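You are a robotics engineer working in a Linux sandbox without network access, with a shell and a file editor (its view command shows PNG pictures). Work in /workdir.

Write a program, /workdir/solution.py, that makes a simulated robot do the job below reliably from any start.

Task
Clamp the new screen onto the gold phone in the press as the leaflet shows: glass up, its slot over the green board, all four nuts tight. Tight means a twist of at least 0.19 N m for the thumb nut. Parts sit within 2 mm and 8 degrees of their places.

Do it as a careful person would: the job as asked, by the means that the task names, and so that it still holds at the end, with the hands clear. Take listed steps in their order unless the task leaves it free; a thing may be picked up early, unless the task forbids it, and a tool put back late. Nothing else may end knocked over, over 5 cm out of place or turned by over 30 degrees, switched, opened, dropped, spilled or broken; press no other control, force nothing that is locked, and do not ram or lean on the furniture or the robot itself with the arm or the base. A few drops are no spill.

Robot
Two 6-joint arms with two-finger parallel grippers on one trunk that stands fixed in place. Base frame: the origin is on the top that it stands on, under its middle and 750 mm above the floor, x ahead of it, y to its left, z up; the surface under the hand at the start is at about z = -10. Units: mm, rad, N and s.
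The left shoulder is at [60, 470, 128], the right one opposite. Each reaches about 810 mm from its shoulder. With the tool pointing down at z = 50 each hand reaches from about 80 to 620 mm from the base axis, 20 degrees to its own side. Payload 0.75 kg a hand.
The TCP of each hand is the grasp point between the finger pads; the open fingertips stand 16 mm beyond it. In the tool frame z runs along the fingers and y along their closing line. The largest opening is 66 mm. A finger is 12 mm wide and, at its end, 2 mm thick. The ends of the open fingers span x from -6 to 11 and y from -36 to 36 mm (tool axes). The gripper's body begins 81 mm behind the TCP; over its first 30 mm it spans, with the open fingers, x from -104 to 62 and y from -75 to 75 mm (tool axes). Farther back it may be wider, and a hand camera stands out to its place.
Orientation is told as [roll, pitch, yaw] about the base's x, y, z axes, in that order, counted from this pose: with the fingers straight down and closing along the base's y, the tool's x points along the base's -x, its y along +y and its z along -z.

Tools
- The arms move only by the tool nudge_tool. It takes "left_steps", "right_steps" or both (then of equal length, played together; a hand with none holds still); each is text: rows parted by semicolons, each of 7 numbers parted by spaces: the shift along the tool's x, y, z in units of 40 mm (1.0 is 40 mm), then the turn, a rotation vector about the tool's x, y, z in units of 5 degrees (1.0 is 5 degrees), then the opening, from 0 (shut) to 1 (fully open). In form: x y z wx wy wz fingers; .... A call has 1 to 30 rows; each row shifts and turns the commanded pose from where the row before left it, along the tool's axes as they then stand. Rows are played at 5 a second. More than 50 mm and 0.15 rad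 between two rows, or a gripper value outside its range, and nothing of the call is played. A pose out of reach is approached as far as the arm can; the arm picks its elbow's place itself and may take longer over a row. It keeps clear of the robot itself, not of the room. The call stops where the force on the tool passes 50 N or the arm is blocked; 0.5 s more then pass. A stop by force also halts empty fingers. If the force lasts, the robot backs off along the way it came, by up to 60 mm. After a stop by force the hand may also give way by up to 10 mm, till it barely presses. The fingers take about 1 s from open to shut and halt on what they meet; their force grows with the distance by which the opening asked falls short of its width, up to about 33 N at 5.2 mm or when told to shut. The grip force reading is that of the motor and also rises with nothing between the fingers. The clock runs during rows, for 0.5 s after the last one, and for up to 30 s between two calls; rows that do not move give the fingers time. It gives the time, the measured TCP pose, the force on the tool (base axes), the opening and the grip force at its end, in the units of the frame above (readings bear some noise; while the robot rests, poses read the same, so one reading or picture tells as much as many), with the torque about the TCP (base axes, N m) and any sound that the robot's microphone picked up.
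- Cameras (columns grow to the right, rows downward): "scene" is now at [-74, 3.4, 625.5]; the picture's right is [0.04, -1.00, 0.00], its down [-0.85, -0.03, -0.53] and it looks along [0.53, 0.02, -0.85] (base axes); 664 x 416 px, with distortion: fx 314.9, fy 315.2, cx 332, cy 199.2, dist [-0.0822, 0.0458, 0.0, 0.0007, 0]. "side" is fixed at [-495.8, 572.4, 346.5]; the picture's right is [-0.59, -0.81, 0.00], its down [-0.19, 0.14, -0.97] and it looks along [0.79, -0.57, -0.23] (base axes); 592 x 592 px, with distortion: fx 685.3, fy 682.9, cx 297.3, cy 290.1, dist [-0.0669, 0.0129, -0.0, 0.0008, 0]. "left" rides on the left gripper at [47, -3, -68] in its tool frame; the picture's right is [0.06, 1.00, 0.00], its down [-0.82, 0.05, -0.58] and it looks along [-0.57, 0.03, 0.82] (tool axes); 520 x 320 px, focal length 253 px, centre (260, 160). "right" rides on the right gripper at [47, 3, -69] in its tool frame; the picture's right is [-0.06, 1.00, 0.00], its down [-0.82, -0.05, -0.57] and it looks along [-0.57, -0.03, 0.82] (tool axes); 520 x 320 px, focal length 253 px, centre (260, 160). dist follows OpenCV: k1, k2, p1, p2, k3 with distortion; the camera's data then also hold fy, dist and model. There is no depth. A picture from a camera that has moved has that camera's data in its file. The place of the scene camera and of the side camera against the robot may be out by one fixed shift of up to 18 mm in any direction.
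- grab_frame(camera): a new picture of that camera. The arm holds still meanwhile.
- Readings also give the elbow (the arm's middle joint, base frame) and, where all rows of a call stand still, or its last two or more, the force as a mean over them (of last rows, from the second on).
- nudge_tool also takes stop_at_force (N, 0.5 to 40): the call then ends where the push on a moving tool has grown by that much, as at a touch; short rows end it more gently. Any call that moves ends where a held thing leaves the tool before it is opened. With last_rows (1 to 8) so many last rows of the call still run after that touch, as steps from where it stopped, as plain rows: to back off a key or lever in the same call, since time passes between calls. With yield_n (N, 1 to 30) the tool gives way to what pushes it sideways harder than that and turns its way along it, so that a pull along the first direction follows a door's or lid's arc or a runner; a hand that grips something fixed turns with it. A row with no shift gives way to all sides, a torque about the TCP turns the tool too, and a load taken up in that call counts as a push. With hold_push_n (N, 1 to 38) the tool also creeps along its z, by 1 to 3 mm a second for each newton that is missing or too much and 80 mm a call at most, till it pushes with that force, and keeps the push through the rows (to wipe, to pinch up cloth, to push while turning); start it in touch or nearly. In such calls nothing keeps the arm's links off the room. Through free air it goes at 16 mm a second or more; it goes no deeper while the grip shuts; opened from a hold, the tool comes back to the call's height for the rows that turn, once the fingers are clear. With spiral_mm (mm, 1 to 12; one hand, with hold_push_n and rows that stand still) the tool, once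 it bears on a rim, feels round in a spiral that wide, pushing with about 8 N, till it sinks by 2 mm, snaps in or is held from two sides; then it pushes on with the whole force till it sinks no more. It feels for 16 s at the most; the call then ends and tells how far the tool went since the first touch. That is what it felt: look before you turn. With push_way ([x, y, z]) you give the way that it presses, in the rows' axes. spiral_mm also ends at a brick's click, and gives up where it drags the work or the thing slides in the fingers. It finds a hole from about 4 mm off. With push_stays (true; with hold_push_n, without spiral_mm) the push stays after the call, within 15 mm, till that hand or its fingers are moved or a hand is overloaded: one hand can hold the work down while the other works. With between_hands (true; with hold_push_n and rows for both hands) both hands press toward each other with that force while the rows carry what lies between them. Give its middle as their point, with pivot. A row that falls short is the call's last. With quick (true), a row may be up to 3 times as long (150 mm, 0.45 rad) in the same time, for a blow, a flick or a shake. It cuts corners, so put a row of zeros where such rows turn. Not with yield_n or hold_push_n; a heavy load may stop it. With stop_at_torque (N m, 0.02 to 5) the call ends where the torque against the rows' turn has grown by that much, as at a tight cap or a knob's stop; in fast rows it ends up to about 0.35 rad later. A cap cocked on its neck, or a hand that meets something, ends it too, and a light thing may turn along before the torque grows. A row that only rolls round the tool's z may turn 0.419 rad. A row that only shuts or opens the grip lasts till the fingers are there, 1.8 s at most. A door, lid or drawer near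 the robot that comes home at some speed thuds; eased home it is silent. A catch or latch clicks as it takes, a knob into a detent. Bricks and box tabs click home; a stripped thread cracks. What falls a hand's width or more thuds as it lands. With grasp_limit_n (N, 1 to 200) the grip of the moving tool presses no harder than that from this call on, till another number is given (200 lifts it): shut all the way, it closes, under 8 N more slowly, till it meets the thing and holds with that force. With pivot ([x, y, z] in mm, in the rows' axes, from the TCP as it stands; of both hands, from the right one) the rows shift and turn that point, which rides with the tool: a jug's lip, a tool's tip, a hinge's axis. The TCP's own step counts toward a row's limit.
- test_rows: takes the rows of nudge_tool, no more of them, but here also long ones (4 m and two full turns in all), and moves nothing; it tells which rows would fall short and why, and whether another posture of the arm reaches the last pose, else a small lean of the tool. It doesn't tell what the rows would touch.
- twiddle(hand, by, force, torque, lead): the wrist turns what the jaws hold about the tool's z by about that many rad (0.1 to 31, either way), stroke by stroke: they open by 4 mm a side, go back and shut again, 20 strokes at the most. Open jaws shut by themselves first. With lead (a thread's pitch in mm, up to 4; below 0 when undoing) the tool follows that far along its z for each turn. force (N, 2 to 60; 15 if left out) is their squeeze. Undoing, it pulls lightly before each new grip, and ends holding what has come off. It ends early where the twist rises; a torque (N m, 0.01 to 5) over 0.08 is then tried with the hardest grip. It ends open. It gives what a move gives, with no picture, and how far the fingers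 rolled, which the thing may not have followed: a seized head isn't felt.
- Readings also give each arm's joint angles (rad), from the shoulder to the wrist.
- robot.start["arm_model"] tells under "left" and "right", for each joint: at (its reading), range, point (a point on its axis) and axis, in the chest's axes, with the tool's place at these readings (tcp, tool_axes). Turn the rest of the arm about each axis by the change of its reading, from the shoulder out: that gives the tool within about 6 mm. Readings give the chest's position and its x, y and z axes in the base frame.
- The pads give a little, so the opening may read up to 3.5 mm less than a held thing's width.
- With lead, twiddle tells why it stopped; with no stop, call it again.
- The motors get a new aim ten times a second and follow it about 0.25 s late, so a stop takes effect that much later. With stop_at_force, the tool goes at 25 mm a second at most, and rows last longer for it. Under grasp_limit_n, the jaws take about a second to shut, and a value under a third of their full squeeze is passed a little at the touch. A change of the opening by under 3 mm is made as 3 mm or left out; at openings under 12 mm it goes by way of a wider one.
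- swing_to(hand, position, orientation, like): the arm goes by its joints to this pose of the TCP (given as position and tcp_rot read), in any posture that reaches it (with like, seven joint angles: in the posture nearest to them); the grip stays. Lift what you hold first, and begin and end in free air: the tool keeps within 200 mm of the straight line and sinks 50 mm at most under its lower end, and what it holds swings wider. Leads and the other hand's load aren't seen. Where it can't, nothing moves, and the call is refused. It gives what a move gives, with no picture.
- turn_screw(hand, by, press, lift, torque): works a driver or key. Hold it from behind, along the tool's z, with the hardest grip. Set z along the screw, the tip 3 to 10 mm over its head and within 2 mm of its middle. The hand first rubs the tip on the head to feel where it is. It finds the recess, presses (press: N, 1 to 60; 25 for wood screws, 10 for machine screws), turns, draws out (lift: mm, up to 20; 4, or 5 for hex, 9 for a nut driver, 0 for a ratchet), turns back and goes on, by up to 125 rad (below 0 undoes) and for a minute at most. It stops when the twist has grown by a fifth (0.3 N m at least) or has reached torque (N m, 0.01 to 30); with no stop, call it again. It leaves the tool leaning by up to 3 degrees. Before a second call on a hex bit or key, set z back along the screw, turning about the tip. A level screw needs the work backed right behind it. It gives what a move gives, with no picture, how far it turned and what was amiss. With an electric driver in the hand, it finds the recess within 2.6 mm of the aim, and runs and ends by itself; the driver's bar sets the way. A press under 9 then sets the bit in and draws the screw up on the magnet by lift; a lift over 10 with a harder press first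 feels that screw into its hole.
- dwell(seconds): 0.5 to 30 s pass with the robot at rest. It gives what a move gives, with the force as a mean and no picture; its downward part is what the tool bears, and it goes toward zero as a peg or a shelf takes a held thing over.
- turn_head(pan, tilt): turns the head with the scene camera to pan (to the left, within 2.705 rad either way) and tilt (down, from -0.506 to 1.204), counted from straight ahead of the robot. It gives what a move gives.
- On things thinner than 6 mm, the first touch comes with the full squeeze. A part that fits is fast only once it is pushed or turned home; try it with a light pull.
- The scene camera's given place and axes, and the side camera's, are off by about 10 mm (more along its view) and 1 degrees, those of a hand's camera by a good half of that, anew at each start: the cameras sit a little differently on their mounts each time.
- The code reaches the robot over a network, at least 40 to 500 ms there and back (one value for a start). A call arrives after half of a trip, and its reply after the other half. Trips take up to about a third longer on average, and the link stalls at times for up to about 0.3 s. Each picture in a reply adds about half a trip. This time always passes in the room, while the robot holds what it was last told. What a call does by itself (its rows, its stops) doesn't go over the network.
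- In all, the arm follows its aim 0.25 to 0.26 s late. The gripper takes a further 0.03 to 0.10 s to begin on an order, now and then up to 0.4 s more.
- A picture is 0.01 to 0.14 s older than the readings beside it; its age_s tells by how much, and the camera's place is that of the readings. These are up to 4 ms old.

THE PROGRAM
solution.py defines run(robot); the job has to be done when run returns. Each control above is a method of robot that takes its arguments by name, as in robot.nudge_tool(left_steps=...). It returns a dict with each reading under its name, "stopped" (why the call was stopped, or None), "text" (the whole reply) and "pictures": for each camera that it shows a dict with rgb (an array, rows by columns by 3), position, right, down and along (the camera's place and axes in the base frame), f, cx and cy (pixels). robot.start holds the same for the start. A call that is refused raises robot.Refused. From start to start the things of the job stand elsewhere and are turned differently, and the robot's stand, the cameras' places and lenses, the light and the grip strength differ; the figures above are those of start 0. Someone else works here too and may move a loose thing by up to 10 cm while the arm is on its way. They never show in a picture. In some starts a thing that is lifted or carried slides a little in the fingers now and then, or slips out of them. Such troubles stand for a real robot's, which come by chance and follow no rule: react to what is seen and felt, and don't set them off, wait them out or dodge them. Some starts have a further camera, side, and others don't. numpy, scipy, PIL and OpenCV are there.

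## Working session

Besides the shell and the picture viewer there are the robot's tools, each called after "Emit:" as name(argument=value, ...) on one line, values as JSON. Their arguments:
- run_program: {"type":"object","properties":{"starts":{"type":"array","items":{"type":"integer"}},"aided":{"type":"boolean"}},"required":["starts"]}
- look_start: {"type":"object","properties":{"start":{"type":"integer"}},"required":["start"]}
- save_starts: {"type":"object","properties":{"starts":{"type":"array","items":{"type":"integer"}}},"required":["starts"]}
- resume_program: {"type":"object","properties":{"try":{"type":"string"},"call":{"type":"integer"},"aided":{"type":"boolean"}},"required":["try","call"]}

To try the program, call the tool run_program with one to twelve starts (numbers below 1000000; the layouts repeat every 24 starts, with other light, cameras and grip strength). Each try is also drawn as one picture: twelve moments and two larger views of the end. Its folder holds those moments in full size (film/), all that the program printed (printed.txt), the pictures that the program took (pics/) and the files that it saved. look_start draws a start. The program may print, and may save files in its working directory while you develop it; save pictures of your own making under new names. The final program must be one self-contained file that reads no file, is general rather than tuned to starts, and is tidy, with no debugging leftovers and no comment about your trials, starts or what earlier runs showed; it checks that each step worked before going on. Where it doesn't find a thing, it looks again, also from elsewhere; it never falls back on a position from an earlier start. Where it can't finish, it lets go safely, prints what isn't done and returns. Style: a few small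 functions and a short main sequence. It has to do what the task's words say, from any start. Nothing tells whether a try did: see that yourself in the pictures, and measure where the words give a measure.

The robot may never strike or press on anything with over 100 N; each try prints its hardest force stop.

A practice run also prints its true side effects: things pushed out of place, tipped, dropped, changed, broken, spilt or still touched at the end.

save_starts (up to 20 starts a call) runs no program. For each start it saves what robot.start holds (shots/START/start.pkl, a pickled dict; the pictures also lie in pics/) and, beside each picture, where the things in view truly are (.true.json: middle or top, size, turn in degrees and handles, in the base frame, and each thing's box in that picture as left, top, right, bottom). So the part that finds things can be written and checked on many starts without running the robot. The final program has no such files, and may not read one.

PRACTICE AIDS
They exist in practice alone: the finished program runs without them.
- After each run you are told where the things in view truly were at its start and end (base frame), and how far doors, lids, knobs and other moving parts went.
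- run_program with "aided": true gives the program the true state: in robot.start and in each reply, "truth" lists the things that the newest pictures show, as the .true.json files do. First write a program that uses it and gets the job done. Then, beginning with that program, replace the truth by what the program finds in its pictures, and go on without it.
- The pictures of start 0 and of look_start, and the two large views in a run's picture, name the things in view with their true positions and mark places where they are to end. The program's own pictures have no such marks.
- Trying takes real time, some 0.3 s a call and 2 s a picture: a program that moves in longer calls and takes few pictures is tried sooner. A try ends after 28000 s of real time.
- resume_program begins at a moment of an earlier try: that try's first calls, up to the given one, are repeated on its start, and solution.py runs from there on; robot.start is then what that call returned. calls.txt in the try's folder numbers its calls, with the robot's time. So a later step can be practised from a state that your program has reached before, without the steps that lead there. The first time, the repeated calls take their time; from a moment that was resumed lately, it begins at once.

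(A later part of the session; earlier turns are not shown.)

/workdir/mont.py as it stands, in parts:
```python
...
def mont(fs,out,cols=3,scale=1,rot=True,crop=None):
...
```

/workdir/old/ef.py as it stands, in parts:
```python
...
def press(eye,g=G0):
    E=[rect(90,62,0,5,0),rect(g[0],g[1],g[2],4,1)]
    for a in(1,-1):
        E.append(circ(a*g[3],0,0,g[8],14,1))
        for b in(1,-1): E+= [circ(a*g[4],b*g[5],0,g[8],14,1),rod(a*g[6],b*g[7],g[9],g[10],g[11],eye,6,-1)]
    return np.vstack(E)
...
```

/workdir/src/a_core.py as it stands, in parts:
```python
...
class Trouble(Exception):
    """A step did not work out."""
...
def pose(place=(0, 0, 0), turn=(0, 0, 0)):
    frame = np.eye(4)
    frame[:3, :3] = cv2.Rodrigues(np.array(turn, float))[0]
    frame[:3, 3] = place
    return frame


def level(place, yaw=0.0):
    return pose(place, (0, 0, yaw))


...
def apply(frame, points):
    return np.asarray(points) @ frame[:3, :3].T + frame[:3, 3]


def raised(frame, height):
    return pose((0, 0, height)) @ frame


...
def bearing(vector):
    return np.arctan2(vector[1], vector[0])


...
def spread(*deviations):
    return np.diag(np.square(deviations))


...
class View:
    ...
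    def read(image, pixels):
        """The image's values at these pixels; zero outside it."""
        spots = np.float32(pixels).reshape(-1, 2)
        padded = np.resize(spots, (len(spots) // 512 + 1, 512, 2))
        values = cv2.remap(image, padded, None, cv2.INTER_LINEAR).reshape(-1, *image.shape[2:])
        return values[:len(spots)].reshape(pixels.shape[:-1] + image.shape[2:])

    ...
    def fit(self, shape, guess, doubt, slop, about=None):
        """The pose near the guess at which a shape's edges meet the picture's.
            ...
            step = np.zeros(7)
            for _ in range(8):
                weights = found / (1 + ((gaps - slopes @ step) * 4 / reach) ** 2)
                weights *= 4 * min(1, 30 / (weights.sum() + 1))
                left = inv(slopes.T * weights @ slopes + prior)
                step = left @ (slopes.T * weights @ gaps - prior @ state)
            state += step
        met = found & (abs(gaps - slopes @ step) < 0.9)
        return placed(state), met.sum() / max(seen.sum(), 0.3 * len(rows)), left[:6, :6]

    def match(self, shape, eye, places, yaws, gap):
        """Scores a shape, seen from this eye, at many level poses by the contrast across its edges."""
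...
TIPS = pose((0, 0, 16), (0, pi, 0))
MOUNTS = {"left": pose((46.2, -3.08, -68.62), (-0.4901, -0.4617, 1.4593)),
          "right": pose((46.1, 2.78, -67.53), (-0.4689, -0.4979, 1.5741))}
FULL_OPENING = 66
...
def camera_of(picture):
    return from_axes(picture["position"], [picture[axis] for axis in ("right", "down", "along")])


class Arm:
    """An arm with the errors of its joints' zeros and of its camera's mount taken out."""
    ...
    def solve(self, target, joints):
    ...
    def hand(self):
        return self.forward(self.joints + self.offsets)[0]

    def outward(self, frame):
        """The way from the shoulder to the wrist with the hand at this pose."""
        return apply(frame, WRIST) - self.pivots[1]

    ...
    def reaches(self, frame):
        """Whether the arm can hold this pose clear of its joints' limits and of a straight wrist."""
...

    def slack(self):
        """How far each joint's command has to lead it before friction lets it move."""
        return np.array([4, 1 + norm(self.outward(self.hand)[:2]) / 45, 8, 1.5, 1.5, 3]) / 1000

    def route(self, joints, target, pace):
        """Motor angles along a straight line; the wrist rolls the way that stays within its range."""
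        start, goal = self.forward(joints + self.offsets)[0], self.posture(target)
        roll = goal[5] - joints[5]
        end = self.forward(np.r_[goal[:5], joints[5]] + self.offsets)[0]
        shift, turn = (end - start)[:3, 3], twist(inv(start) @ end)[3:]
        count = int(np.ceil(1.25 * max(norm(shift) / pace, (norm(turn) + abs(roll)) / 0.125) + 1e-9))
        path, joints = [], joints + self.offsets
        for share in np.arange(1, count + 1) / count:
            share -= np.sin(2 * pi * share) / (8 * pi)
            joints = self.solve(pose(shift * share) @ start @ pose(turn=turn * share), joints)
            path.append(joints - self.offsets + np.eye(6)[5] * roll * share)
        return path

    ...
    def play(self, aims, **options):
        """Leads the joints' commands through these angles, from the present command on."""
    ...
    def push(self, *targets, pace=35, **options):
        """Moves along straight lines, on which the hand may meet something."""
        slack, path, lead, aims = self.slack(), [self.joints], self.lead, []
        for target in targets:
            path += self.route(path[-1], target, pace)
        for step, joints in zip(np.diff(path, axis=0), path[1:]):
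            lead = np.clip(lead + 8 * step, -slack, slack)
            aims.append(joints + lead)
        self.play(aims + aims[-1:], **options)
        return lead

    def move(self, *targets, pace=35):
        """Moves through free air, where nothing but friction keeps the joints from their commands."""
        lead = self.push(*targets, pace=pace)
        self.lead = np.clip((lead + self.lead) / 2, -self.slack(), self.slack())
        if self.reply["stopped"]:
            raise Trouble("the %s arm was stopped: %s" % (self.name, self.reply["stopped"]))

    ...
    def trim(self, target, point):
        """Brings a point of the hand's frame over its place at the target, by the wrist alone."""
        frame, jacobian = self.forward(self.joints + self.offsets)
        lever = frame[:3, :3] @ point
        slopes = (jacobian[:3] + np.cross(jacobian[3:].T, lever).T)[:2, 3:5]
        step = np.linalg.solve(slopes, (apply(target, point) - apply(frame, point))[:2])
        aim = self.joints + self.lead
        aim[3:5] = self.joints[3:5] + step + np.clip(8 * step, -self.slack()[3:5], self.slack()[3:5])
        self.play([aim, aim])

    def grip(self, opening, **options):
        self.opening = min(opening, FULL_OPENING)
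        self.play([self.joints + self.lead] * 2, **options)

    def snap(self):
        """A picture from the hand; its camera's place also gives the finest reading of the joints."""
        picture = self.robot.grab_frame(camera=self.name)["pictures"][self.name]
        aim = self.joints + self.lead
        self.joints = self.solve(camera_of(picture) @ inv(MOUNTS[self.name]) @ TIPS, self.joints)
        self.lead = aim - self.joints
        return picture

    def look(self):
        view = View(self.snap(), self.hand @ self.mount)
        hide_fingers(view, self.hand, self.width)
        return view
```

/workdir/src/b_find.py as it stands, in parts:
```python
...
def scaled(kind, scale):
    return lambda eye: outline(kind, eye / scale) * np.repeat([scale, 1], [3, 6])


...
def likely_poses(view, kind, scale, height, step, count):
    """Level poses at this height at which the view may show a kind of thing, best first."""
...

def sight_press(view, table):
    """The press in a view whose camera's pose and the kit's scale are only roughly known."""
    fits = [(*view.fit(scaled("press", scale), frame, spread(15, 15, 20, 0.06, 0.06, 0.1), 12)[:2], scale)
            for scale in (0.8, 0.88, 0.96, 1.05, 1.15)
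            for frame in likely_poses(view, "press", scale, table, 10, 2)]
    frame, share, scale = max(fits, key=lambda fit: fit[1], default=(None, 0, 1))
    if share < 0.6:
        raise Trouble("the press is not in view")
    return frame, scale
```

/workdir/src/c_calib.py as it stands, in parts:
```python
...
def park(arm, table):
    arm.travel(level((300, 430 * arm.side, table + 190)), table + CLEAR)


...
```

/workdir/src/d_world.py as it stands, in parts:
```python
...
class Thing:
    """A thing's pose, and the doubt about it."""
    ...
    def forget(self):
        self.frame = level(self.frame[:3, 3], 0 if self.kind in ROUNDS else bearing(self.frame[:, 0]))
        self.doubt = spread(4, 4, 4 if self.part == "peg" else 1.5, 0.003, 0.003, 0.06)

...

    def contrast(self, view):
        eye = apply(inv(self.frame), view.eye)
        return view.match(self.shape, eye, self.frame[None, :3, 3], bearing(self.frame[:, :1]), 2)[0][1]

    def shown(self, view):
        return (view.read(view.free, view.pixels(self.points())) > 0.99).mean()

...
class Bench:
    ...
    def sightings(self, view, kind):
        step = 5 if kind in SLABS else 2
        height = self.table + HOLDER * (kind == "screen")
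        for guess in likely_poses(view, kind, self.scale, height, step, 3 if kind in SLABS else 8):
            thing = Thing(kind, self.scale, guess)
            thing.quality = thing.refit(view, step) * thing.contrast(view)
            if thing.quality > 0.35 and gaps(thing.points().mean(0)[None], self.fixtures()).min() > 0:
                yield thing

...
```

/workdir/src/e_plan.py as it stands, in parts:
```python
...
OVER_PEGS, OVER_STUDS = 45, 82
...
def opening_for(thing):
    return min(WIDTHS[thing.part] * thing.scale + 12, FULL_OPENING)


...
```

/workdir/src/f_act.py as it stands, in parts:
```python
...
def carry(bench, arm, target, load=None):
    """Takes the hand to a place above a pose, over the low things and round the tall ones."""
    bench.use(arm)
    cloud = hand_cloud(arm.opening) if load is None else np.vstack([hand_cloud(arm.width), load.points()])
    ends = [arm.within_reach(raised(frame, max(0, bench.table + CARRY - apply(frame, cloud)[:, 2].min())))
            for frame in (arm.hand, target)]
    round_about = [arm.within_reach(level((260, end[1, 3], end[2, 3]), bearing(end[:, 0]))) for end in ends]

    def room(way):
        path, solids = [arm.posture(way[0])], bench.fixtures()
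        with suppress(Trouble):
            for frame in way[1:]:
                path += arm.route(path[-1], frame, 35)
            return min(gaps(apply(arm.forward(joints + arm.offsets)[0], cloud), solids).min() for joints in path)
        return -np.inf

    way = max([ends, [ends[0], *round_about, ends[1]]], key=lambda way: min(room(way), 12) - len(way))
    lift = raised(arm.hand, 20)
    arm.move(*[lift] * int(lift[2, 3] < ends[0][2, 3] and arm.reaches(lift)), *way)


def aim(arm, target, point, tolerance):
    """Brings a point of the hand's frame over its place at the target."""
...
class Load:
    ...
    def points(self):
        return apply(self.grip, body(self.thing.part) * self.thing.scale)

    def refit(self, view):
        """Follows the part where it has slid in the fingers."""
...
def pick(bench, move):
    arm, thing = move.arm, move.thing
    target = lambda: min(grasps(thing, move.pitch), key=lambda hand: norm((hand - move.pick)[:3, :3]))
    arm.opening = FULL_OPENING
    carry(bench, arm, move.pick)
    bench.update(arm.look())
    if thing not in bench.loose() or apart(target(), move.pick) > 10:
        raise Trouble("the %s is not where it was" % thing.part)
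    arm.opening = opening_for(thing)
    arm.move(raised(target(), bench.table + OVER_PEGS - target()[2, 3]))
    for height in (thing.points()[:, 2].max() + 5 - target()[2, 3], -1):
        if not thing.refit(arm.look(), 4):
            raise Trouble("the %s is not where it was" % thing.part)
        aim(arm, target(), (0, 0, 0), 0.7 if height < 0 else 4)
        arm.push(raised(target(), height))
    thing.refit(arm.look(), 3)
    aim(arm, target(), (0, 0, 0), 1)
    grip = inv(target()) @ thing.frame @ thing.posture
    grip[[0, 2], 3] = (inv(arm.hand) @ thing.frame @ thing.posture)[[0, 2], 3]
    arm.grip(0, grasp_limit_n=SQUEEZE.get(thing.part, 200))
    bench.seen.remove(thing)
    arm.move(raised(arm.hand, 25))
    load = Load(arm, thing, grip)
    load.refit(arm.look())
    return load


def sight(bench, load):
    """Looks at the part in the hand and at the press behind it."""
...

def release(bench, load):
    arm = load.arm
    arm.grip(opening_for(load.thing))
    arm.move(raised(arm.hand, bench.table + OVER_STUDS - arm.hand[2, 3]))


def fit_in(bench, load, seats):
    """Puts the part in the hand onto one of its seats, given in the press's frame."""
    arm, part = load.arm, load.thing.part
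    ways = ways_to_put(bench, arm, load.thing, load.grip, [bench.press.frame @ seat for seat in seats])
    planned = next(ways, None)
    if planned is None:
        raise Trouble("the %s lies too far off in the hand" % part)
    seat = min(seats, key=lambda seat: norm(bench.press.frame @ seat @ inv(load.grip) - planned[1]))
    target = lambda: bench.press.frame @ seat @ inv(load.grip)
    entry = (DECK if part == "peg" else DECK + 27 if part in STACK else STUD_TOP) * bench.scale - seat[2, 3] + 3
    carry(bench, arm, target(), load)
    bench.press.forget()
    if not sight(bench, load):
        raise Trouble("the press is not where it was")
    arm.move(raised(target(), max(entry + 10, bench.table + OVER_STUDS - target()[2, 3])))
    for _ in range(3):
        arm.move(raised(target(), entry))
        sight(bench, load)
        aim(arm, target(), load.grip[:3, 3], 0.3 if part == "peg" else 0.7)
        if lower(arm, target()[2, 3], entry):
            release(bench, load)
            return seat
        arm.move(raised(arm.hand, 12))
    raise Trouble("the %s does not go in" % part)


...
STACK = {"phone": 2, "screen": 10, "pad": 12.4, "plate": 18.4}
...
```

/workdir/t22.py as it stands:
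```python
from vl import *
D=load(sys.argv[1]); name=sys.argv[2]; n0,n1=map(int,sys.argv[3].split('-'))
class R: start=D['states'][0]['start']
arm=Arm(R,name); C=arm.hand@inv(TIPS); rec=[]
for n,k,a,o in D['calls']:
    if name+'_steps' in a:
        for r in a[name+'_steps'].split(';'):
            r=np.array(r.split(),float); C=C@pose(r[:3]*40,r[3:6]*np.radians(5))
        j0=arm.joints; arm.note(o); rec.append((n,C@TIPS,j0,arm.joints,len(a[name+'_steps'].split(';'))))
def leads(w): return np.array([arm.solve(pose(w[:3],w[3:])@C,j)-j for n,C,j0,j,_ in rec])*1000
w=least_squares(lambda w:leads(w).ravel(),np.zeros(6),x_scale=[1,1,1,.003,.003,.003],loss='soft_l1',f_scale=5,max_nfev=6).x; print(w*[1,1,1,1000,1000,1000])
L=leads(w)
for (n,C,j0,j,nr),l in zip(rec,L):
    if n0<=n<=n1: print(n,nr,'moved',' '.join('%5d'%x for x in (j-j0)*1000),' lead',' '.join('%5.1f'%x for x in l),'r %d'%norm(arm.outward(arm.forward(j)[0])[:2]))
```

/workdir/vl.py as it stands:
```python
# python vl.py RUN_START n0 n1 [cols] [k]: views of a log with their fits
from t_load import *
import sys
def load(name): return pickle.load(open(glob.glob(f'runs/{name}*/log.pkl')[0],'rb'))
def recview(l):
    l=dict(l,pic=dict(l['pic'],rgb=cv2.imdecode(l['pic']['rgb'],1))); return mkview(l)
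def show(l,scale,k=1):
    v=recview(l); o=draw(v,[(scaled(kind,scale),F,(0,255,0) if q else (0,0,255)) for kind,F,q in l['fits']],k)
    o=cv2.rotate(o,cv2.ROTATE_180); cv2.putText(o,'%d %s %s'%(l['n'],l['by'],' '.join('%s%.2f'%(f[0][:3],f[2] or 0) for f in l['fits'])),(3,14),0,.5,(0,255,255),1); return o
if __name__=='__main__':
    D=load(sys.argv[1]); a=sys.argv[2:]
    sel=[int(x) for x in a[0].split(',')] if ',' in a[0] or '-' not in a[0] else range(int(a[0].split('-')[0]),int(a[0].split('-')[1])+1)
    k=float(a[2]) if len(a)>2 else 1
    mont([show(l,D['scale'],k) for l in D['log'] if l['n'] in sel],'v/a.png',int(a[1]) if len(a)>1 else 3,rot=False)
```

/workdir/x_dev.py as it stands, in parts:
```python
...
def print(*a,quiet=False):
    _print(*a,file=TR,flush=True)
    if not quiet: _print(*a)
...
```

```bash
cd /workdir; python - <<'E'
s=open('src/a_core.py').read()
a=s.index("    def slack(self)"); b=s.index("    def route(")
s=s[:a]+'''    def slack(self):
        """How far each joint's command has to lead it before friction lets it move."""
        stretch = (norm(self.outward(self.hand)[:2]) / 575) ** 2
        return np.array([3.5, 3 + 15 * stretch, 7 + 6 * stretch, 2, 3, 5]) / 1000

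'''+s[b:]
s=s.replace("        self.play(aims + aims[-1:], **options)\n","        self.play(aims + aims[-1:] * 3, **options)\n")
s=s.replace('''        lead = self.push(*targets, pace=pace)
        self.lead = np.clip((lead + self.lead) / 2, -self.slack(), self.slack())
''','''        self.lead = self.push(*targets, pace=pace)
''')
a=s.index("        step = np.linalg.solve(slopes"); b=s.index("    def grip(")
s=s[:a]+'''        step, slack = np.zeros(6), self.slack()
        step[3:5] = np.linalg.solve(slopes, (apply(target, point) - apply(frame, point))[:2])
        lead = np.where(step, np.clip(self.lead + 2 * step, -slack, slack), self.lead)
        self.play([self.joints + step + lead] * 3)
        self.lead = lead

'''+s[b:]
s=s.replace('''        aim = self.joints + self.lead
        self.joints = self.solve(camera_of(picture) @ inv(MOUNTS[self.name]) @ TIPS, self.joints)
        self.lead = aim - self.joints
''','''        self.joints = self.solve(camera_of(picture) @ inv(MOUNTS[self.name]) @ TIPS, self.joints)
''')
open('src/a_core.py','w').write(s)
s=open('src/f_act.py').read()
a=s.index("    arm.opening = opening_for(thing)\n    arm.move("); b=s.index("    grip = inv(target())")
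s=s[:a]+'''    arm.opening = opening_for(thing)
    heights = np.array([bench.table + OVER_PEGS, thing.points()[:, 2].max() + 6]) - target()[2, 3]
    arm.move(*[raised(target(), height) for height in (heights.max(), heights[1])])
    if not thing.refit(arm.look(), 4):
        raise Trouble("the %s is not where it was" % thing.part)
    aim(arm, target(), (0, 0, 0), 0.7 if thing.part in STACK else 3)
    arm.push(raised(target(), -1))
    thing.refit(arm.look(), 3)
    aim(arm, target(), (0, 0, 0), 1.2)
'''+s[b:]
s=s.replace('''    carry(bench, arm, target(), load)
    bench.press.forget()
    if not sight(bench, load):
        raise Trouble("the press is not where it was")
    arm.move(raised(target(), max(entry + 10, bench.table + OVER_STUDS - target()[2, 3])))
    for _ in range(3):
        arm.move(raised(target(), entry))
''','''    aside = 120 * (part in STACK) * np.sign(apply(inv(target()), (200, -200 * (arm.side < 0), 0))[1])
    carry(bench, arm, target() @ pose((0, aside, 0)), load)
    bench.press.forget()
    if not sight(bench, load):
        raise Trouble("the press is not where it was")
    carry(bench, arm, target(), load)
    arm.move(raised(target(), max(entry + 10, bench.table + OVER_STUDS - target()[2, 3])))
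    for _ in range(3):
        arm.move(raised(target(), entry))
''')
s=s.replace('''    lift = raised(arm.hand, 20)
    arm.move(*[lift] * int(lift[2, 3] < ends[0][2, 3] and arm.reaches(lift)), *way)''','''    arm.move(*way)''')
s=s.replace('''            release(bench, load)
            return seat''','''            release(bench, load)
            arm.grip(FULL_OPENING)
            check = Thing(part, bench.scale, bench.press.frame @ seat)
            check.refit(arm.look(), 5)
            return seat''')
open('src/f_act.py','w').write(s)
E
./dev "stop=16,resume=('/workdir/runs/013_start17/log.pkl',251)"
```

```text
1193 solution.py
```

Emit:
resume_program(try="013_start17", call=251, aided=true)

```text
start 17: the program ran to its end; ended at 498 s after 14 calls; force stops 0; side effects: press phone is still touched; picture: runs/014_start17/film.png
truly, at the start (base frame, mm): press base middle [283.0, -45.0, 30.0], turned -92.0 degrees; brass peg middle [339.0, 108.0, 11.0], turned -125.0 degrees; brass peg middle [177.0, -16.0, 11.0], turned -6.0 degrees; brass peg middle [386.0, -13.0, 11.0], turned -120.0 degrees; brass peg middle [84.0, 130.0, 11.0], turned -56.0 degrees; brass peg middle [468.0, 16.0, 11.0], turned -67.0 degrees; brass peg middle [115.0, -45.0, 11.0], turned -115.0 degrees; gold phone middle [129.0, -214.0, -3.0], turned -60.0 degrees; new screen middle [275.0, -284.0, 4.0], turned 15.0 degrees; blue rubber pad middle [247.0, -419.0, -4.0], turned 96.0 degrees; pressure plate middle [433.0, -466.0, -2.0], turned -107.0 degrees; red clamp bar middle [452.0, -187.0, -2.0], turned -178.0 degrees; red clamp bar middle [385.0, -304.0, -2.0], turned -170.0 degrees; yellow washer middle [424.0, -63.0, -4.0], turned -21.0 degrees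; yellow washer middle [71.0, 138.0, -4.0], turned -25.0 degrees; yellow washer middle [132.0, 154.0, -4.0], turned 63.0 degrees
truly, at the end (base frame, mm): press base middle [283.0, -45.0, 30.0], turned -92.0 degrees; brass peg middle [285.0, 27.0, 16.0], turned -141.0 degrees; brass peg middle [323.0, 6.0, 16.0], turned 21.0 degrees; brass peg middle [243.0, -96.0, 16.0], turned -46.0 degrees; brass peg middle [319.0, -99.0, 16.0], turned -86.0 degrees; brass peg middle [280.0, -117.0, 16.0], turned -37.0 degrees; brass peg middle [246.0, 9.0, 16.0], turned -177.0 degrees; gold phone middle [163.0, -43.0, 95.0], turned -92.0 degrees; new screen middle [275.0, -284.0, 4.0], turned 15.0 degrees; blue rubber pad middle [247.0, -419.0, -4.0], turned 96.0 degrees; pressure plate middle [433.0, -466.0, -2.0], turned -107.0 degrees; red clamp bar middle [452.0, -187.0, -2.0], turned -178.0 degrees; red clamp bar middle [385.0, -304.0, -2.0], turned -170.0 degrees; yellow washer middle [424.0, -63.0, -4.0], turned -21.0 degrees; yellow washer middle [71.0, 138.0, -4.0], turned -25.0 degrees; yellow washer middle [132.0, 154.0, -4.0], turned 63.0 degrees
   TROUBLE 265 fit_in the press is not where it was
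Traceback (most recent call last):
  File "solution.py", line 1188, in run
    for part,seat in STEPS[len(b.fitted):]: install(b,part,sized(seat,b.scale))
                                            ~~~~~~~^^^^^^^^^^^^^^^^^^^^^^^^^^^^
  File "solution.py", line 1134, in new
    o=old(*a,**k)
  File "solution.py", line 1097, in install
    bench.fitted.append((part, fit_in(bench, load, seats)))
                               ~~~~~~^^^^^^^^^^^^^^^^^^^^
  File "solution.py", line 1046, in fit_in
    raise Trouble("the press is not where it was")
<run_path>.Trouble: the press is not where it was

end: fitted 6 call 265 t 281 clock None
```

```bash
cd /workdir; python vl.py 014 265 1 2; cat runs/014_start17/trace.txt | cut -c1-110 | head -24
```

```text
step 6 phone call 251 t 263
   251 phone [ 139. -211.] q0.89 right 0 cost 6.2 
      252 move z98.0 [ 2.3 -1.2  1.2 -0.1 -0.4 -0.8] F [ 2.3  7.  -0.7]
      254 move z14.3 [-0.7  3.2 -0.9  0.3 -0.3  0.2] F [1.7 0.8 3.5]
      255 refit phone 0.88 [ 0.7 -0.4 -0.1 -0.1 -0.1 -0.1] z-0.2
      256 trim [-1.5  3.4] -> [-0.2 -1.5]
      257 trim [-0.2 -1.5] -> [-0.4 -0.1]
      258 pick z-1.3 [-1.   1.3  0.8  0.1 -0.1  0.1] F [-1.1  2.9  3.2]
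      259 refit phone 0.79 [ 0.2  0.1 -0.1 -0.1 -0.1  0. ] z-0.3
      260 trim [-1.2  1.2] -> [ 0.1 -0.4]
      261 grip 62.1 17.5
      262 move z24.2 [-0.6  1.   1.3 -0.1  0.3 -0.3] F [-1.  -0.2 -6.2]
      263 load 0.85 [-2.1 -0.5  0.6] pitch -0.1
      264 move z98.0 [-0.  -0.2 -0.5 -0.2 -0.1 -0.3] F [ -2.5 -10.6  -2.7]
      265 load 0.82 [-2.1 -0.5  0.6] pitch -0.1
      265 refit press 0.00 [ 0.  0.  0.  0.  0. -0.] z0.7
   TROUBLE 265 fit_in the press is not where it was
Traceback (most recent call last):
  File "solution.py", line 1188, in run
    for part,seat in STEPS[len(b.fitted):]: install(b,part,sized(seat,b.scale))
                                            ~~~~~~~^^^^^^^^^^^^^^^^^^^^^^^^^^^^
  File "solution.py", line 1134, in new
    o=old(*a,**k)
  File "solution.py", line 1097, in install
```

View /workdir/v/a.png

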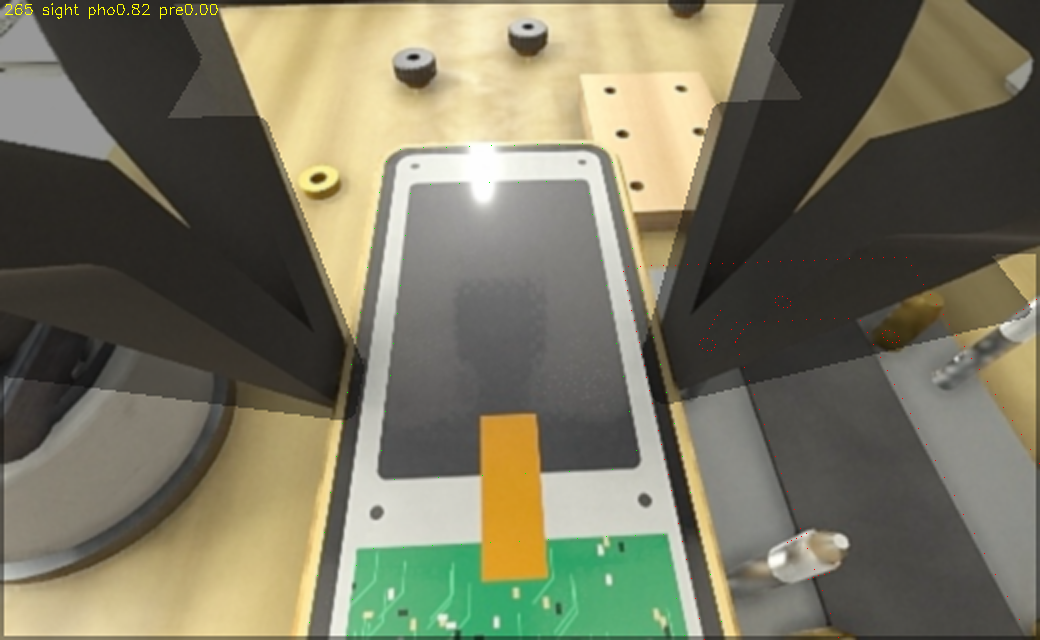

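```bash
cd /workdir; python - <<'E'
s=open('src/a_core.py').read()
s=s.replace("max(seen.sum(), 0.3 * len(rows))","max(seen.sum(), 20, 0.1 * len(rows))")
open('src/a_core.py','w').write(s)
s=open('src/b_find.py').read()
a=s.index("def sight_press")
s=s[:a]+'''def contrast(view, shape, frame):
    return view.match(shape, apply(inv(frame), view.eye), frame[None, :3, 3], bearing(frame[:, :1]), 2)[0][1]


def sight_press(view, table):
    """The press in a view whose camera's pose and the kit's scale are only roughly known."""
    fits = []
    for scale in (0.8, 0.88, 0.96, 1.05, 1.15):
        shape = scaled("press", scale)
        for guess in likely_poses(view, "press", scale, table, 10, 2):
            frame, share, _ = view.fit(shape, guess, spread(15, 15, 20, 0.06, 0.06, 0.1), 12)
            if share > 0.6 and contrast(view, shape, frame) > 0.25:
                fits.append((share, frame, scale))
    if not fits:
        raise Trouble("the press is not in view")
    return max(fits, key=lambda fit: fit[0])[1:]
'''
open('src/b_find.py','w').write(s)
s=open('src/d_world.py').read()
a=s.index("    def contrast("); b=s.index("    def shown(")
s=s[:a]+s[b:]
s=s.replace("thing.contrast(view)","contrast(view, thing.shape, thing.frame)")
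open('src/d_world.py','w').write(s)
s=open('src/f_act.py').read()
s=s.replace('''    arm.move(*[raised(target(), height) for height in (heights.max(), heights[1])])
''','''    for height in (max(heights[0], heights[1] + 25), heights[1]):
        arm.move(raised(target(), height))
''')
s=s.replace('''    aim(arm, target(), (0, 0, 0), 0.7 if thing.part in STACK else 3)
    arm.push(raised(target(), -1))
''','''    aim(arm, target(), (0, 0, 0), 0.6 if thing.part in STACK else 1.2)
    arm.push(raised(arm.hand, target()[2, 3] - 1 - arm.hand[2, 3]))
''')
a=s.index("    aside = 120"); b=s.index("        sight(bench, load)\n        aim(")
s=s[:a]+'''    carry(bench, arm, target(), load)
    bench.press.forget()
    if not sight(bench, load) and part not in STACK:
        raise Trouble("the press is not where it was")
    arm.move(raised(target(), max(entry + 15, bench.table + OVER_STUDS - 5 - target()[2, 3])))
    for _ in range(3):
        arm.move(raised(target(), entry))
'''+s[b:]
open('src/f_act.py','w').write(s)
E
./dev "stop=16,resume=('/workdir/runs/013_start17/log.pkl',251)"
```

```text
1195 solution.py
```

Emit:
resume_program(try="013_start17", call=251, aided=true)

```text
start 17: the program ran to its end; ended at 589 s after 66 calls; force stops 0; side effects: press screen is still touched; picture: runs/015_start17/film.png
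truly, at the start (base frame, mm): press base middle [283.0, -45.0, 30.0], turned -92.0 degrees; brass peg middle [339.0, 108.0, 11.0], turned -125.0 degrees; brass peg middle [177.0, -16.0, 11.0], turned -6.0 degrees; brass peg middle [386.0, -13.0, 11.0], turned -120.0 degrees; brass peg middle [84.0, 130.0, 11.0], turned -56.0 degrees; brass peg middle [468.0, 16.0, 11.0], turned -67.0 degrees; brass peg middle [115.0, -45.0, 11.0], turned -115.0 degrees; gold phone middle [129.0, -214.0, -3.0], turned -60.0 degrees; new screen middle [275.0, -284.0, 4.0], turned 15.0 degrees; blue rubber pad middle [247.0, -419.0, -4.0], turned 96.0 degrees; pressure plate middle [433.0, -466.0, -2.0], turned -107.0 degrees; red clamp bar middle [452.0, -187.0, -2.0], turned -178.0 degrees; red clamp bar middle [385.0, -304.0, -2.0], turned -170.0 degrees; yellow washer middle [424.0, -63.0, -4.0], turned -21.0 degrees; yellow washer middle [71.0, 138.0, -4.0], turned -25.0 degrees; yellow washer middle [132.0, 154.0, -4.0], turned 63.0 degrees
truly, at the end (base frame, mm): press base middle [283.0, -45.0, 30.0], turned -92.0 degrees; brass peg middle [285.0, 28.0, 16.0], turned -137.0 degrees; brass peg middle [322.0, 6.0, 16.0], turned 21.0 degrees; brass peg middle [243.0, -96.0, 16.0], turned -46.0 degrees; brass peg middle [319.0, -99.0, 16.0], turned -77.0 degrees; brass peg middle [137.0, -194.0, -1.0], turned 122.0 degrees; brass peg middle [246.0, 9.0, 16.0], turned -176.0 degrees; gold phone middle [283.0, -48.0, 15.0], turned -92.0 degrees; new screen middle [285.0, -42.0, 37.0], turned -92.0 degrees; blue rubber pad middle [247.0, -419.0, -4.0], turned 96.0 degrees; pressure plate middle [433.0, -466.0, -2.0], turned -107.0 degrees; red clamp bar middle [452.0, -187.0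, -2.0], turned -178.0 degrees; red clamp bar middle [385.0, -304.0, -2.0], turned -170.0 degrees; yellow washer middle [424.0, -63.0, -4.0], turned -21.0 degrees; yellow washer middle [71.0, 138.0, -4.0], turned -25.0 degrees; yellow washer middle [132.0, 154.0, -4.0], turned 63.0 degrees
   TROUBLE 317 fit_in the screen does not go in
Traceback (most recent call last):
  File "solution.py", line 1190, in run
    for part,seat in STEPS[len(b.fitted):]: install(b,part,sized(seat,b.scale))
                                            ~~~~~~~^^^^^^^^^^^^^^^^^^^^^^^^^^^^
  File "solution.py", line 1136, in new
    o=old(*a,**k)
  File "solution.py", line 1099, in install
    bench.fitted.append((part, fit_in(bench, load, seats)))
                               ~~~~~~^^^^^^^^^^^^^^^^^^^^
  File "solution.py", line 1062, in fit_in
    raise Trouble("the %s does not go in" % part)
<run_path>.Trouble: the screen does not go in

end: fitted 7 call 317 t 124 clock 588.8
```

```bash
cd /workdir; cat runs/015_start17/trace.txt | cut -c1-110 | sed -n '12,80p'; python vl.py 015 268-300 3 1
```

```text
      262 move z98.1 [-1.9 -0.8  0.8 -0.1  0.   0.2] F [ -6.  -11.4  -3.3]
      263 load 0.78 [-2.6 -0.5  0.3] pitch 0.3
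      263 refit press 0.00 [ 0.  0.  0.  0.  0. -0.] z0.7
      264 move z77.0 [-0.2 -0.3 -4.1 -0.4 -0.   0. ] F [1.3 1.5 1.6]
      265 move z46.8 [ 1.4  0.4  0.  -0.1  0.2 -0.3] F [0.5 1.2 1.6]
      266 load 0.78 [-2.6 -0.5  0.3] pitch 0.4
      266 refit press 0.84 [-0.1  0.4 -0.4 -0.2 -0.1  0.1] z0.3
      267 trim [1.4 0.2] -> [ 0.1 -1. ]
      268 trim [ 0.1 -1. ] -> [-1.3 -0.9]
      269 trim [-1.3 -0.9] -> [0.4 0.9]
      270 trim [0.4 0.9] -> [-0.1 -1.1]
      271 lower z35.6 [ 1.1  1.5  1.8  0.3 -0.1 -0.1] F [-0.5  1.9  2.2]
      272 lower z24.8 [ 0.9  1.1  2.4  0.6 -0.3 -0.1] F [0.8 1.2 2.4]
      273 lower z13.9 [ 1.   1.1  4.8  0.6 -0.3 -0.1] F [1.3 1.  3.7]
      274 grip 65.9 0.0
      275 move z82.0 [ 0.4  2.8  7.1  0.9 -0.6  0.1] F [ 2.2  0.2 -4.5]
      276 grip 65.9 0.1
      277 refit phone 0.94 [-0.1  0.6  1.2 -0.1 -0.  -0.2] z18.4
step 7 screen call 277 t 38
   277 screen [ 283. -280.] q1.00 right 0 cost 2.8 
      278 move z98.0 [-0.3  0.9  0.5  0.5  0.   0.1] F [ 4.9  4.7 -1.6]
      280 move z45.0 [-0.3 -0.5 -0.5  0.2  0.  -0.3] F [2.2 0.5 2.6]
      281 move z19.5 [ 1.1 -1.8  0.2 -0.4  0.1 -0.2] F [1.5 0.8 2.2]
      282 refit screen 0.94 [ 0.6 -0.7  0.5 -0.  -0.1 -0.1] z11.4
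      283 trim [ 0.5 -1.1] -> [-0.5 -0.2]
      284 pick z8.4 [-0.2  0.7  0.5 -0.1 -0.   0.2] F [2.7 1.1 2.2]
      285 refit screen 0.98 [ 0.1 -0.2  0.   0.   0.  -0. ] z11.4
      286 grip 61.4 10.7
      287 move z33.5 [-1.1 -0.1  1.8 -0.   0.2  0. ] F [ 0.9 -1.  -5.8]
      288 load 0.93 [-1.7 -0.5  3.1] pitch -0.5
      290 move z98.1 [ 1.1  0.4 -3.  -0.5 -0.4  0. ] F [ -4.4 -11.4  -2.3]
      291 load 0.93 [-1.7 -0.6  3.1] pitch -0.5
      291 refit press 0.91 [-0.5  0.2 -0.1  0.  -0.  -0.2] z0.2
      292 move z77.0 [-1.8  0.3 -3.5 -0.4  0.3  0.1] F [0.6 1.6 3.3]
      293 move z43.5 [ 1.3  0.5 -1.   0.  -0.   0.2] F [-0.9  1.6  2.5]
      294 load 0.91 [-1.9 -0.6  3.2] pitch -0.5
      294 refit press 0.78 [ 0.2 -0.3  0.5 -0.2 -0.2 -0.1] z0.7
      295 trim [1.2 0.6] -> [-0.3 -1.8]
      296 trim [-0.3 -1.8] -> [0.3 0.7]
      297 trim [0.3 0.7] -> [-1.3 -1.2]
      298 trim [-1.3 -1.2] -> [ 0.  -1.4]
      299 lower z31.9 [ 1.6  2.7  3.4  0.7 -0.3 -0. ] F [0.8 2.6 2.9]
      300 lower z19.9 [ 1.7  2.7  6.6  0.8 -0.4 -0.1] F [0.  0.9 7.4]
      301 move z38.5 [ 0.9  2.9  4.7  1.1 -0.5  0. ] F [ 0.6 -0.8 -5.8]
      302 move z43.9 [ 0.4 -1.1 -0.4 -0.4 -0.  -0.4] F [-4.9 -9.2 -0.7]
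      303 load 0.97 [-1.7 -0.6  3. ] pitch -1.2
      303 refit press 0.84 [-0.3  0.1 -0.3 -0.  -0.1  0. ] z0.3
      304 trim [ 0.6 -1.1] -> [0.6 1.2]
      305 trim [0.6 1.2] -> [0. 0.]
      306 lower z31.7 [-0.9 -1.1 -1.  -0.2  0.1  0. ] F [1.  0.7 3.1]
      307 lower z19.7 [ 0.1  0.1  7.   0.3 -0.1 -0.1] F [ 1.2 -0.6 13.7]
      308 move z38.7 [-0.1  0.7  2.5  0.1 -0.1  0.2] F [-0.4 -0.1 -4.8]
      309 move z43.7 [-0.8 -0.6 -2.1 -0.2  0.1  0. ] F [ 4.4 11.6 -1.5]
      310 load 0.96 [-1.6 -0.6  3. ] pitch -1.1
      310 refit press 0.75 [-0.1  0.1 -0.2  0.  -0.1  0.1] z0.1
      311 trim [-0.6 -0.8] -> [-0.5 -0.6]
      312 trim [-0.5 -0.6] -> [ 0.1 -1. ]
      313 trim [ 0.1 -1. ] -> [0.4 1.3]
      314 trim [0.4 1.3] -> [-0.1 -0.8]
      315 lower z31.4 [-0.2  0.3 -0.1 -0.2  0.3 -0.1] F [0.4 0.7 2.7]
      316 lower z19.5 [ 1.2  1.4  7.   0.3 -0.2 -0.1] F [ 2.1  3.3 11.4]
      317 move z38.5 [ 0.7  1.9  1.9  0.1 -0.1  0.1] F [-0.6  0.6 -5.9]
   TROUBLE 317 fit_in the screen does not go in
Traceback (most recent call last):
  File "solution.py", line 1190, in run
    for part,seat in STEPS[len(b.fitted):]: install(b,part,sized(seat,b.scale))
                                            ~~~~~~~^^^^^^^^^^^^^^^^^^^^^^^^^^^^
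  File "solution.py", line 1136, in new
    o=old(*a,**k)
```

View /workdir/v/a.png

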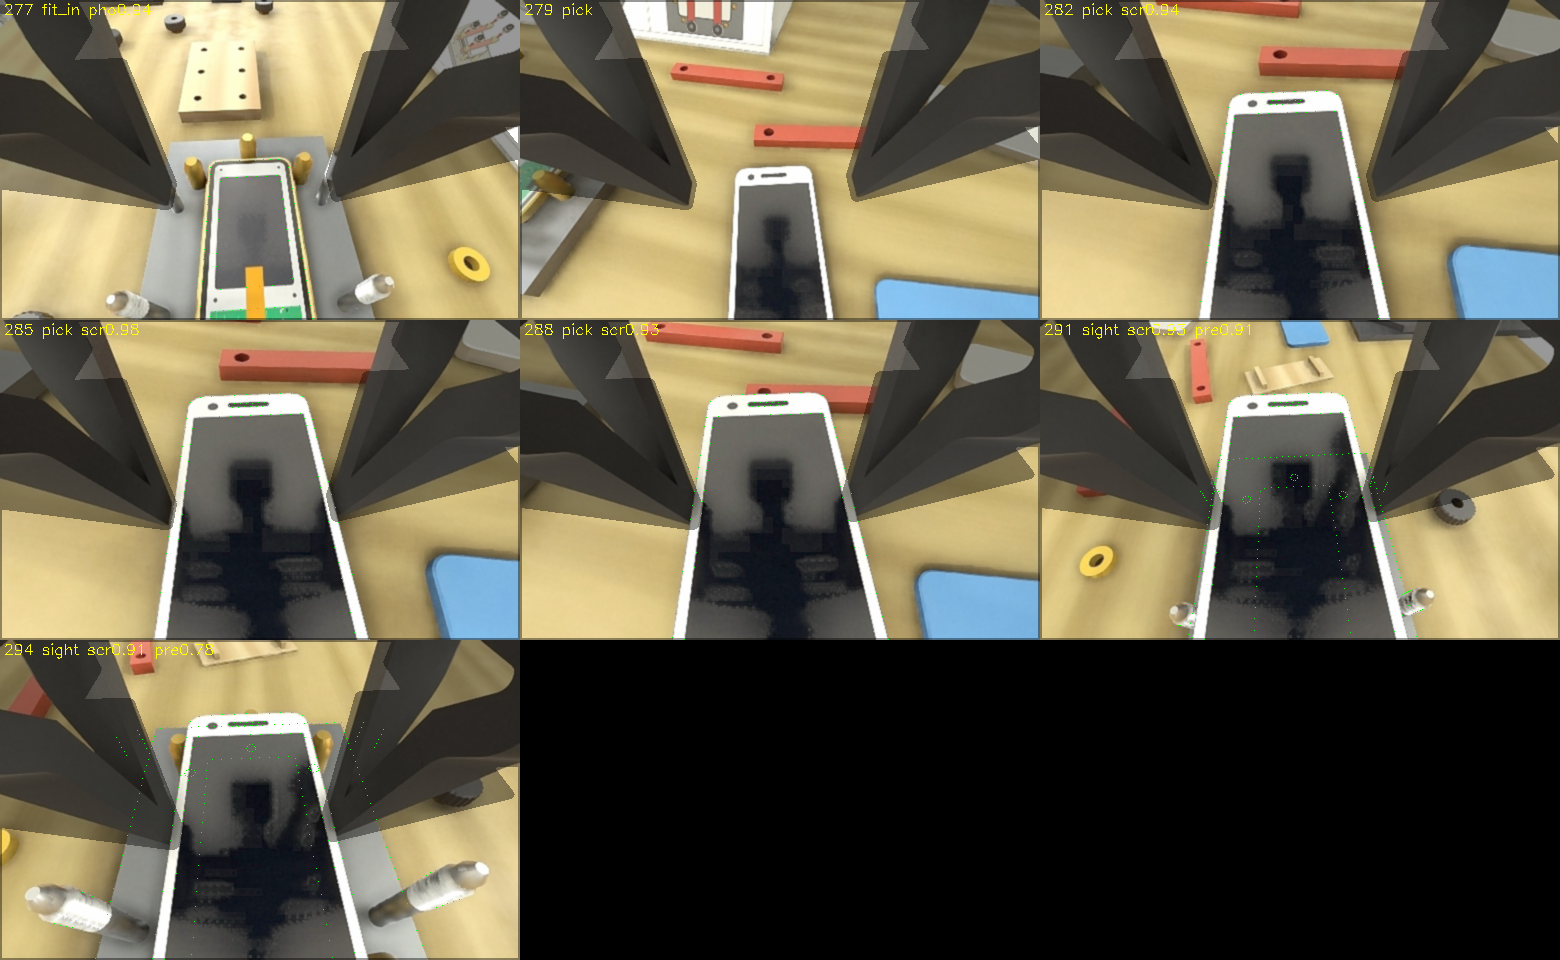

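```bash
cd /workdir; ls runs/015_start17/film | head -30; python - <<'E'
from vl import *
D=load('015')
for n,k,a,o in D['calls']:
    if 268<=n<=279: print(n,k,repr(o['text'][:420]) if n in(273,275) else o.get('clock'))
ims=[]
for l in D['log']:
    if l['n'] in (263,266,279,303): ims.append(show(l,D['scale'],1))
mont(ims,'v/a.png',2,rot=False)
E
```

```text
00_471s.png
01_471s.png
02_497s.png
03_497s.png
04_523s.png
05_523s.png
06_551s.png
07_551s.png
08_580s.png
09_580s.png
10_589s.png
11_589s.png
268 nudge_tool 502.8
269 nudge_tool 504.4
270 nudge_tool 506.0
271 nudge_tool 507.8
272 nudge_tool 509.6
273 nudge_tool 'clock: 511.4\nleft_position: [297.5, 423.6, 199.1]\nleft_tcp_rot: [-0.04, 0.002, -0.01]\nleft_wrist_force: [5.8, -2.0, 2.1]\nleft_mean force: [4.9, -2.09, 1.24]\nleft_wrist_torque: [0.05, -0.07, 0.12]\nleft_width: 24.3\nleft_grasp_force: 0.0\nleft_joint angles: [0.159, -0.386, 0.0, 2.056, 0.04, 1.468, 0.143]\nleft_elbow: [2.8, 479.0, 427.9]\nright_position: [292.4, -51.0, 22.5]\nright_tcp_rot: [-0.021, 0.064, 1.537]\nright_wrist'
274 nudge_tool 513.1
275 nudge_tool 'clock: 515.3\nleft_position: [297.5, 423.6, 199.1]\nleft_tcp_rot: [-0.04, 0.002, -0.01]\nleft_wrist_force: [6.0, -1.5, 2.1]\nleft_mean force: [5.4, -1.92, 1.21]\nleft_wrist_torque: [0.07, -0.05, 0.09]\nleft_width: 24.3\nleft_grasp_force: 0.1\nleft_joint angles: [0.159, -0.386, 0.0, 2.056, 0.04, 1.468, 0.143]\nleft_elbow: [2.8, 479.0, 427.9]\nright_position: [293.8, -48.0, 92.6]\nright_tcp_rot: [-0.035, 0.051, 1.529]\nright_wrist'
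276 nudge_tool 516.7
277 grab_frame None
278 nudge_tool 522.4
279 grab_frame None
```

View /workdir/runs/015_start17/film.png

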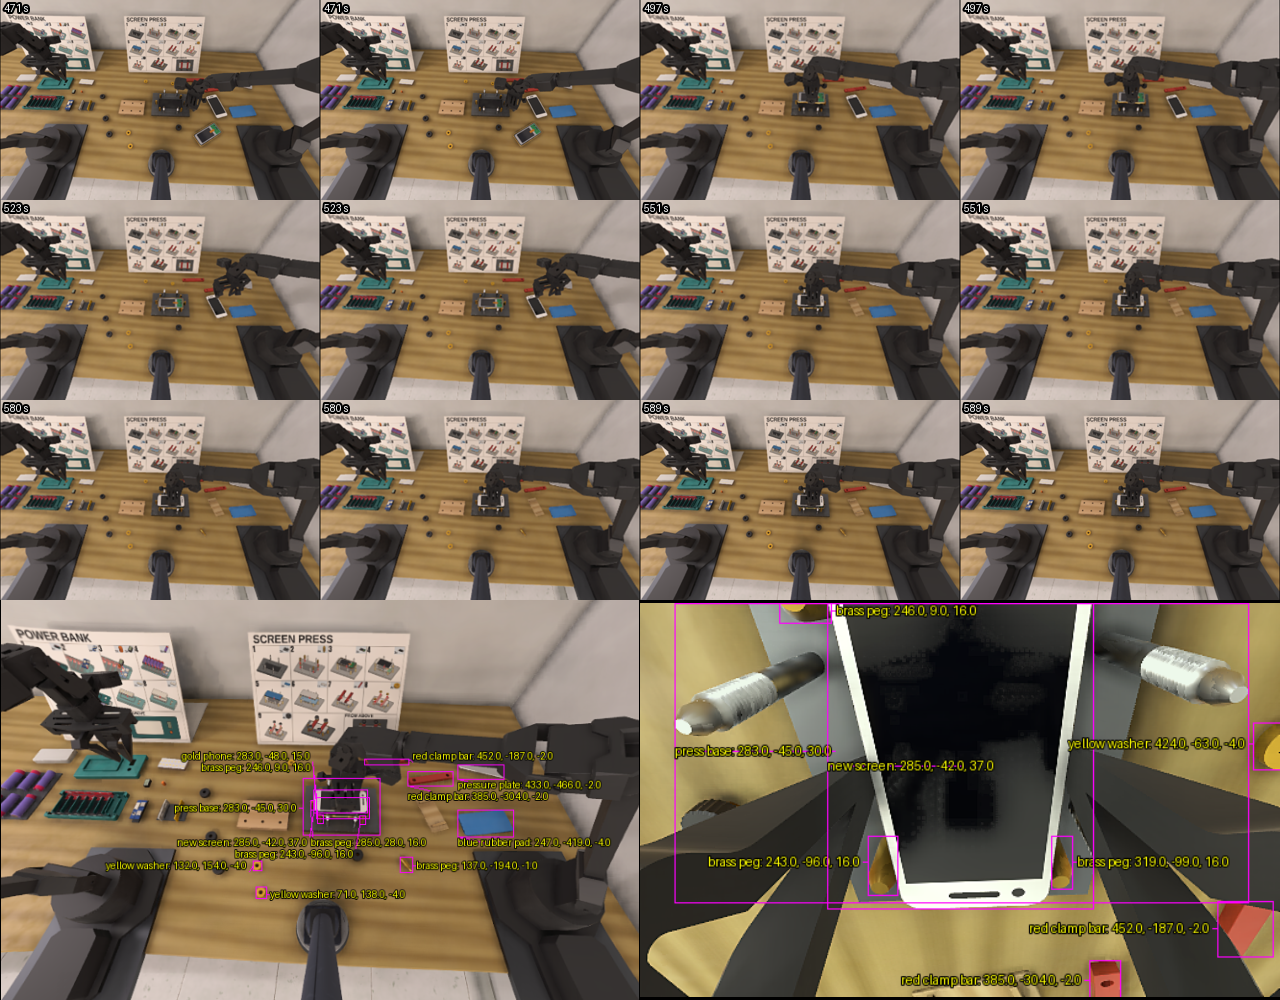

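```bash
cd /workdir
cat > x_step.py <<'E'


import pickle
np.set_printoptions(suppress=True,precision=1,linewidth=200)
def run(robot):
    arm=Arm(robot,'right'); park(Arm(robot,'left'),-5)
    for place in((290,-60,150),):
        arm.move(level(place,1.0)); arm.snap(); base=arm.joints+arm.lead; j0=arm.joints; cur=base
        print('model-read',(arm.joints-np.delete(arm.reply['right_joint angles'],2))*1000)
        def go(aims):
            nonlocal cur
            arm.lead=cur-arm.joints; arm.play(aims); cur=aims[-1]; c=arm.joints; arm.snap(); return c
        w=np.array([1,0,0,1,1,0])
        for d in (20,22,24,26,28,30,32,30,28,26,24,22,20,18,16,14,22,16,22,14,24,12,30,10,30,0):
            c=go([base+w*d/1000]*3); print(d,((arm.joints-j0)*1000)[[0,3,4]],end=' | ')
        print()
        for off in (0,2,4,0,-3,5,1):
            s=arm.slack()+.004
            aims=[base+off/1000+s*a*(-1)**i for i,a in enumerate(np.linspace(1.2,0.15,10)) for _ in (0,1)]
            c=go(aims+[base+off/1000]*2); print('dither',off,(arm.joints-j0)*1000-off,'coarse',(c-arm.joints)*1000)
E
./mk x_step.py
```

```text
1129 solution.py
```

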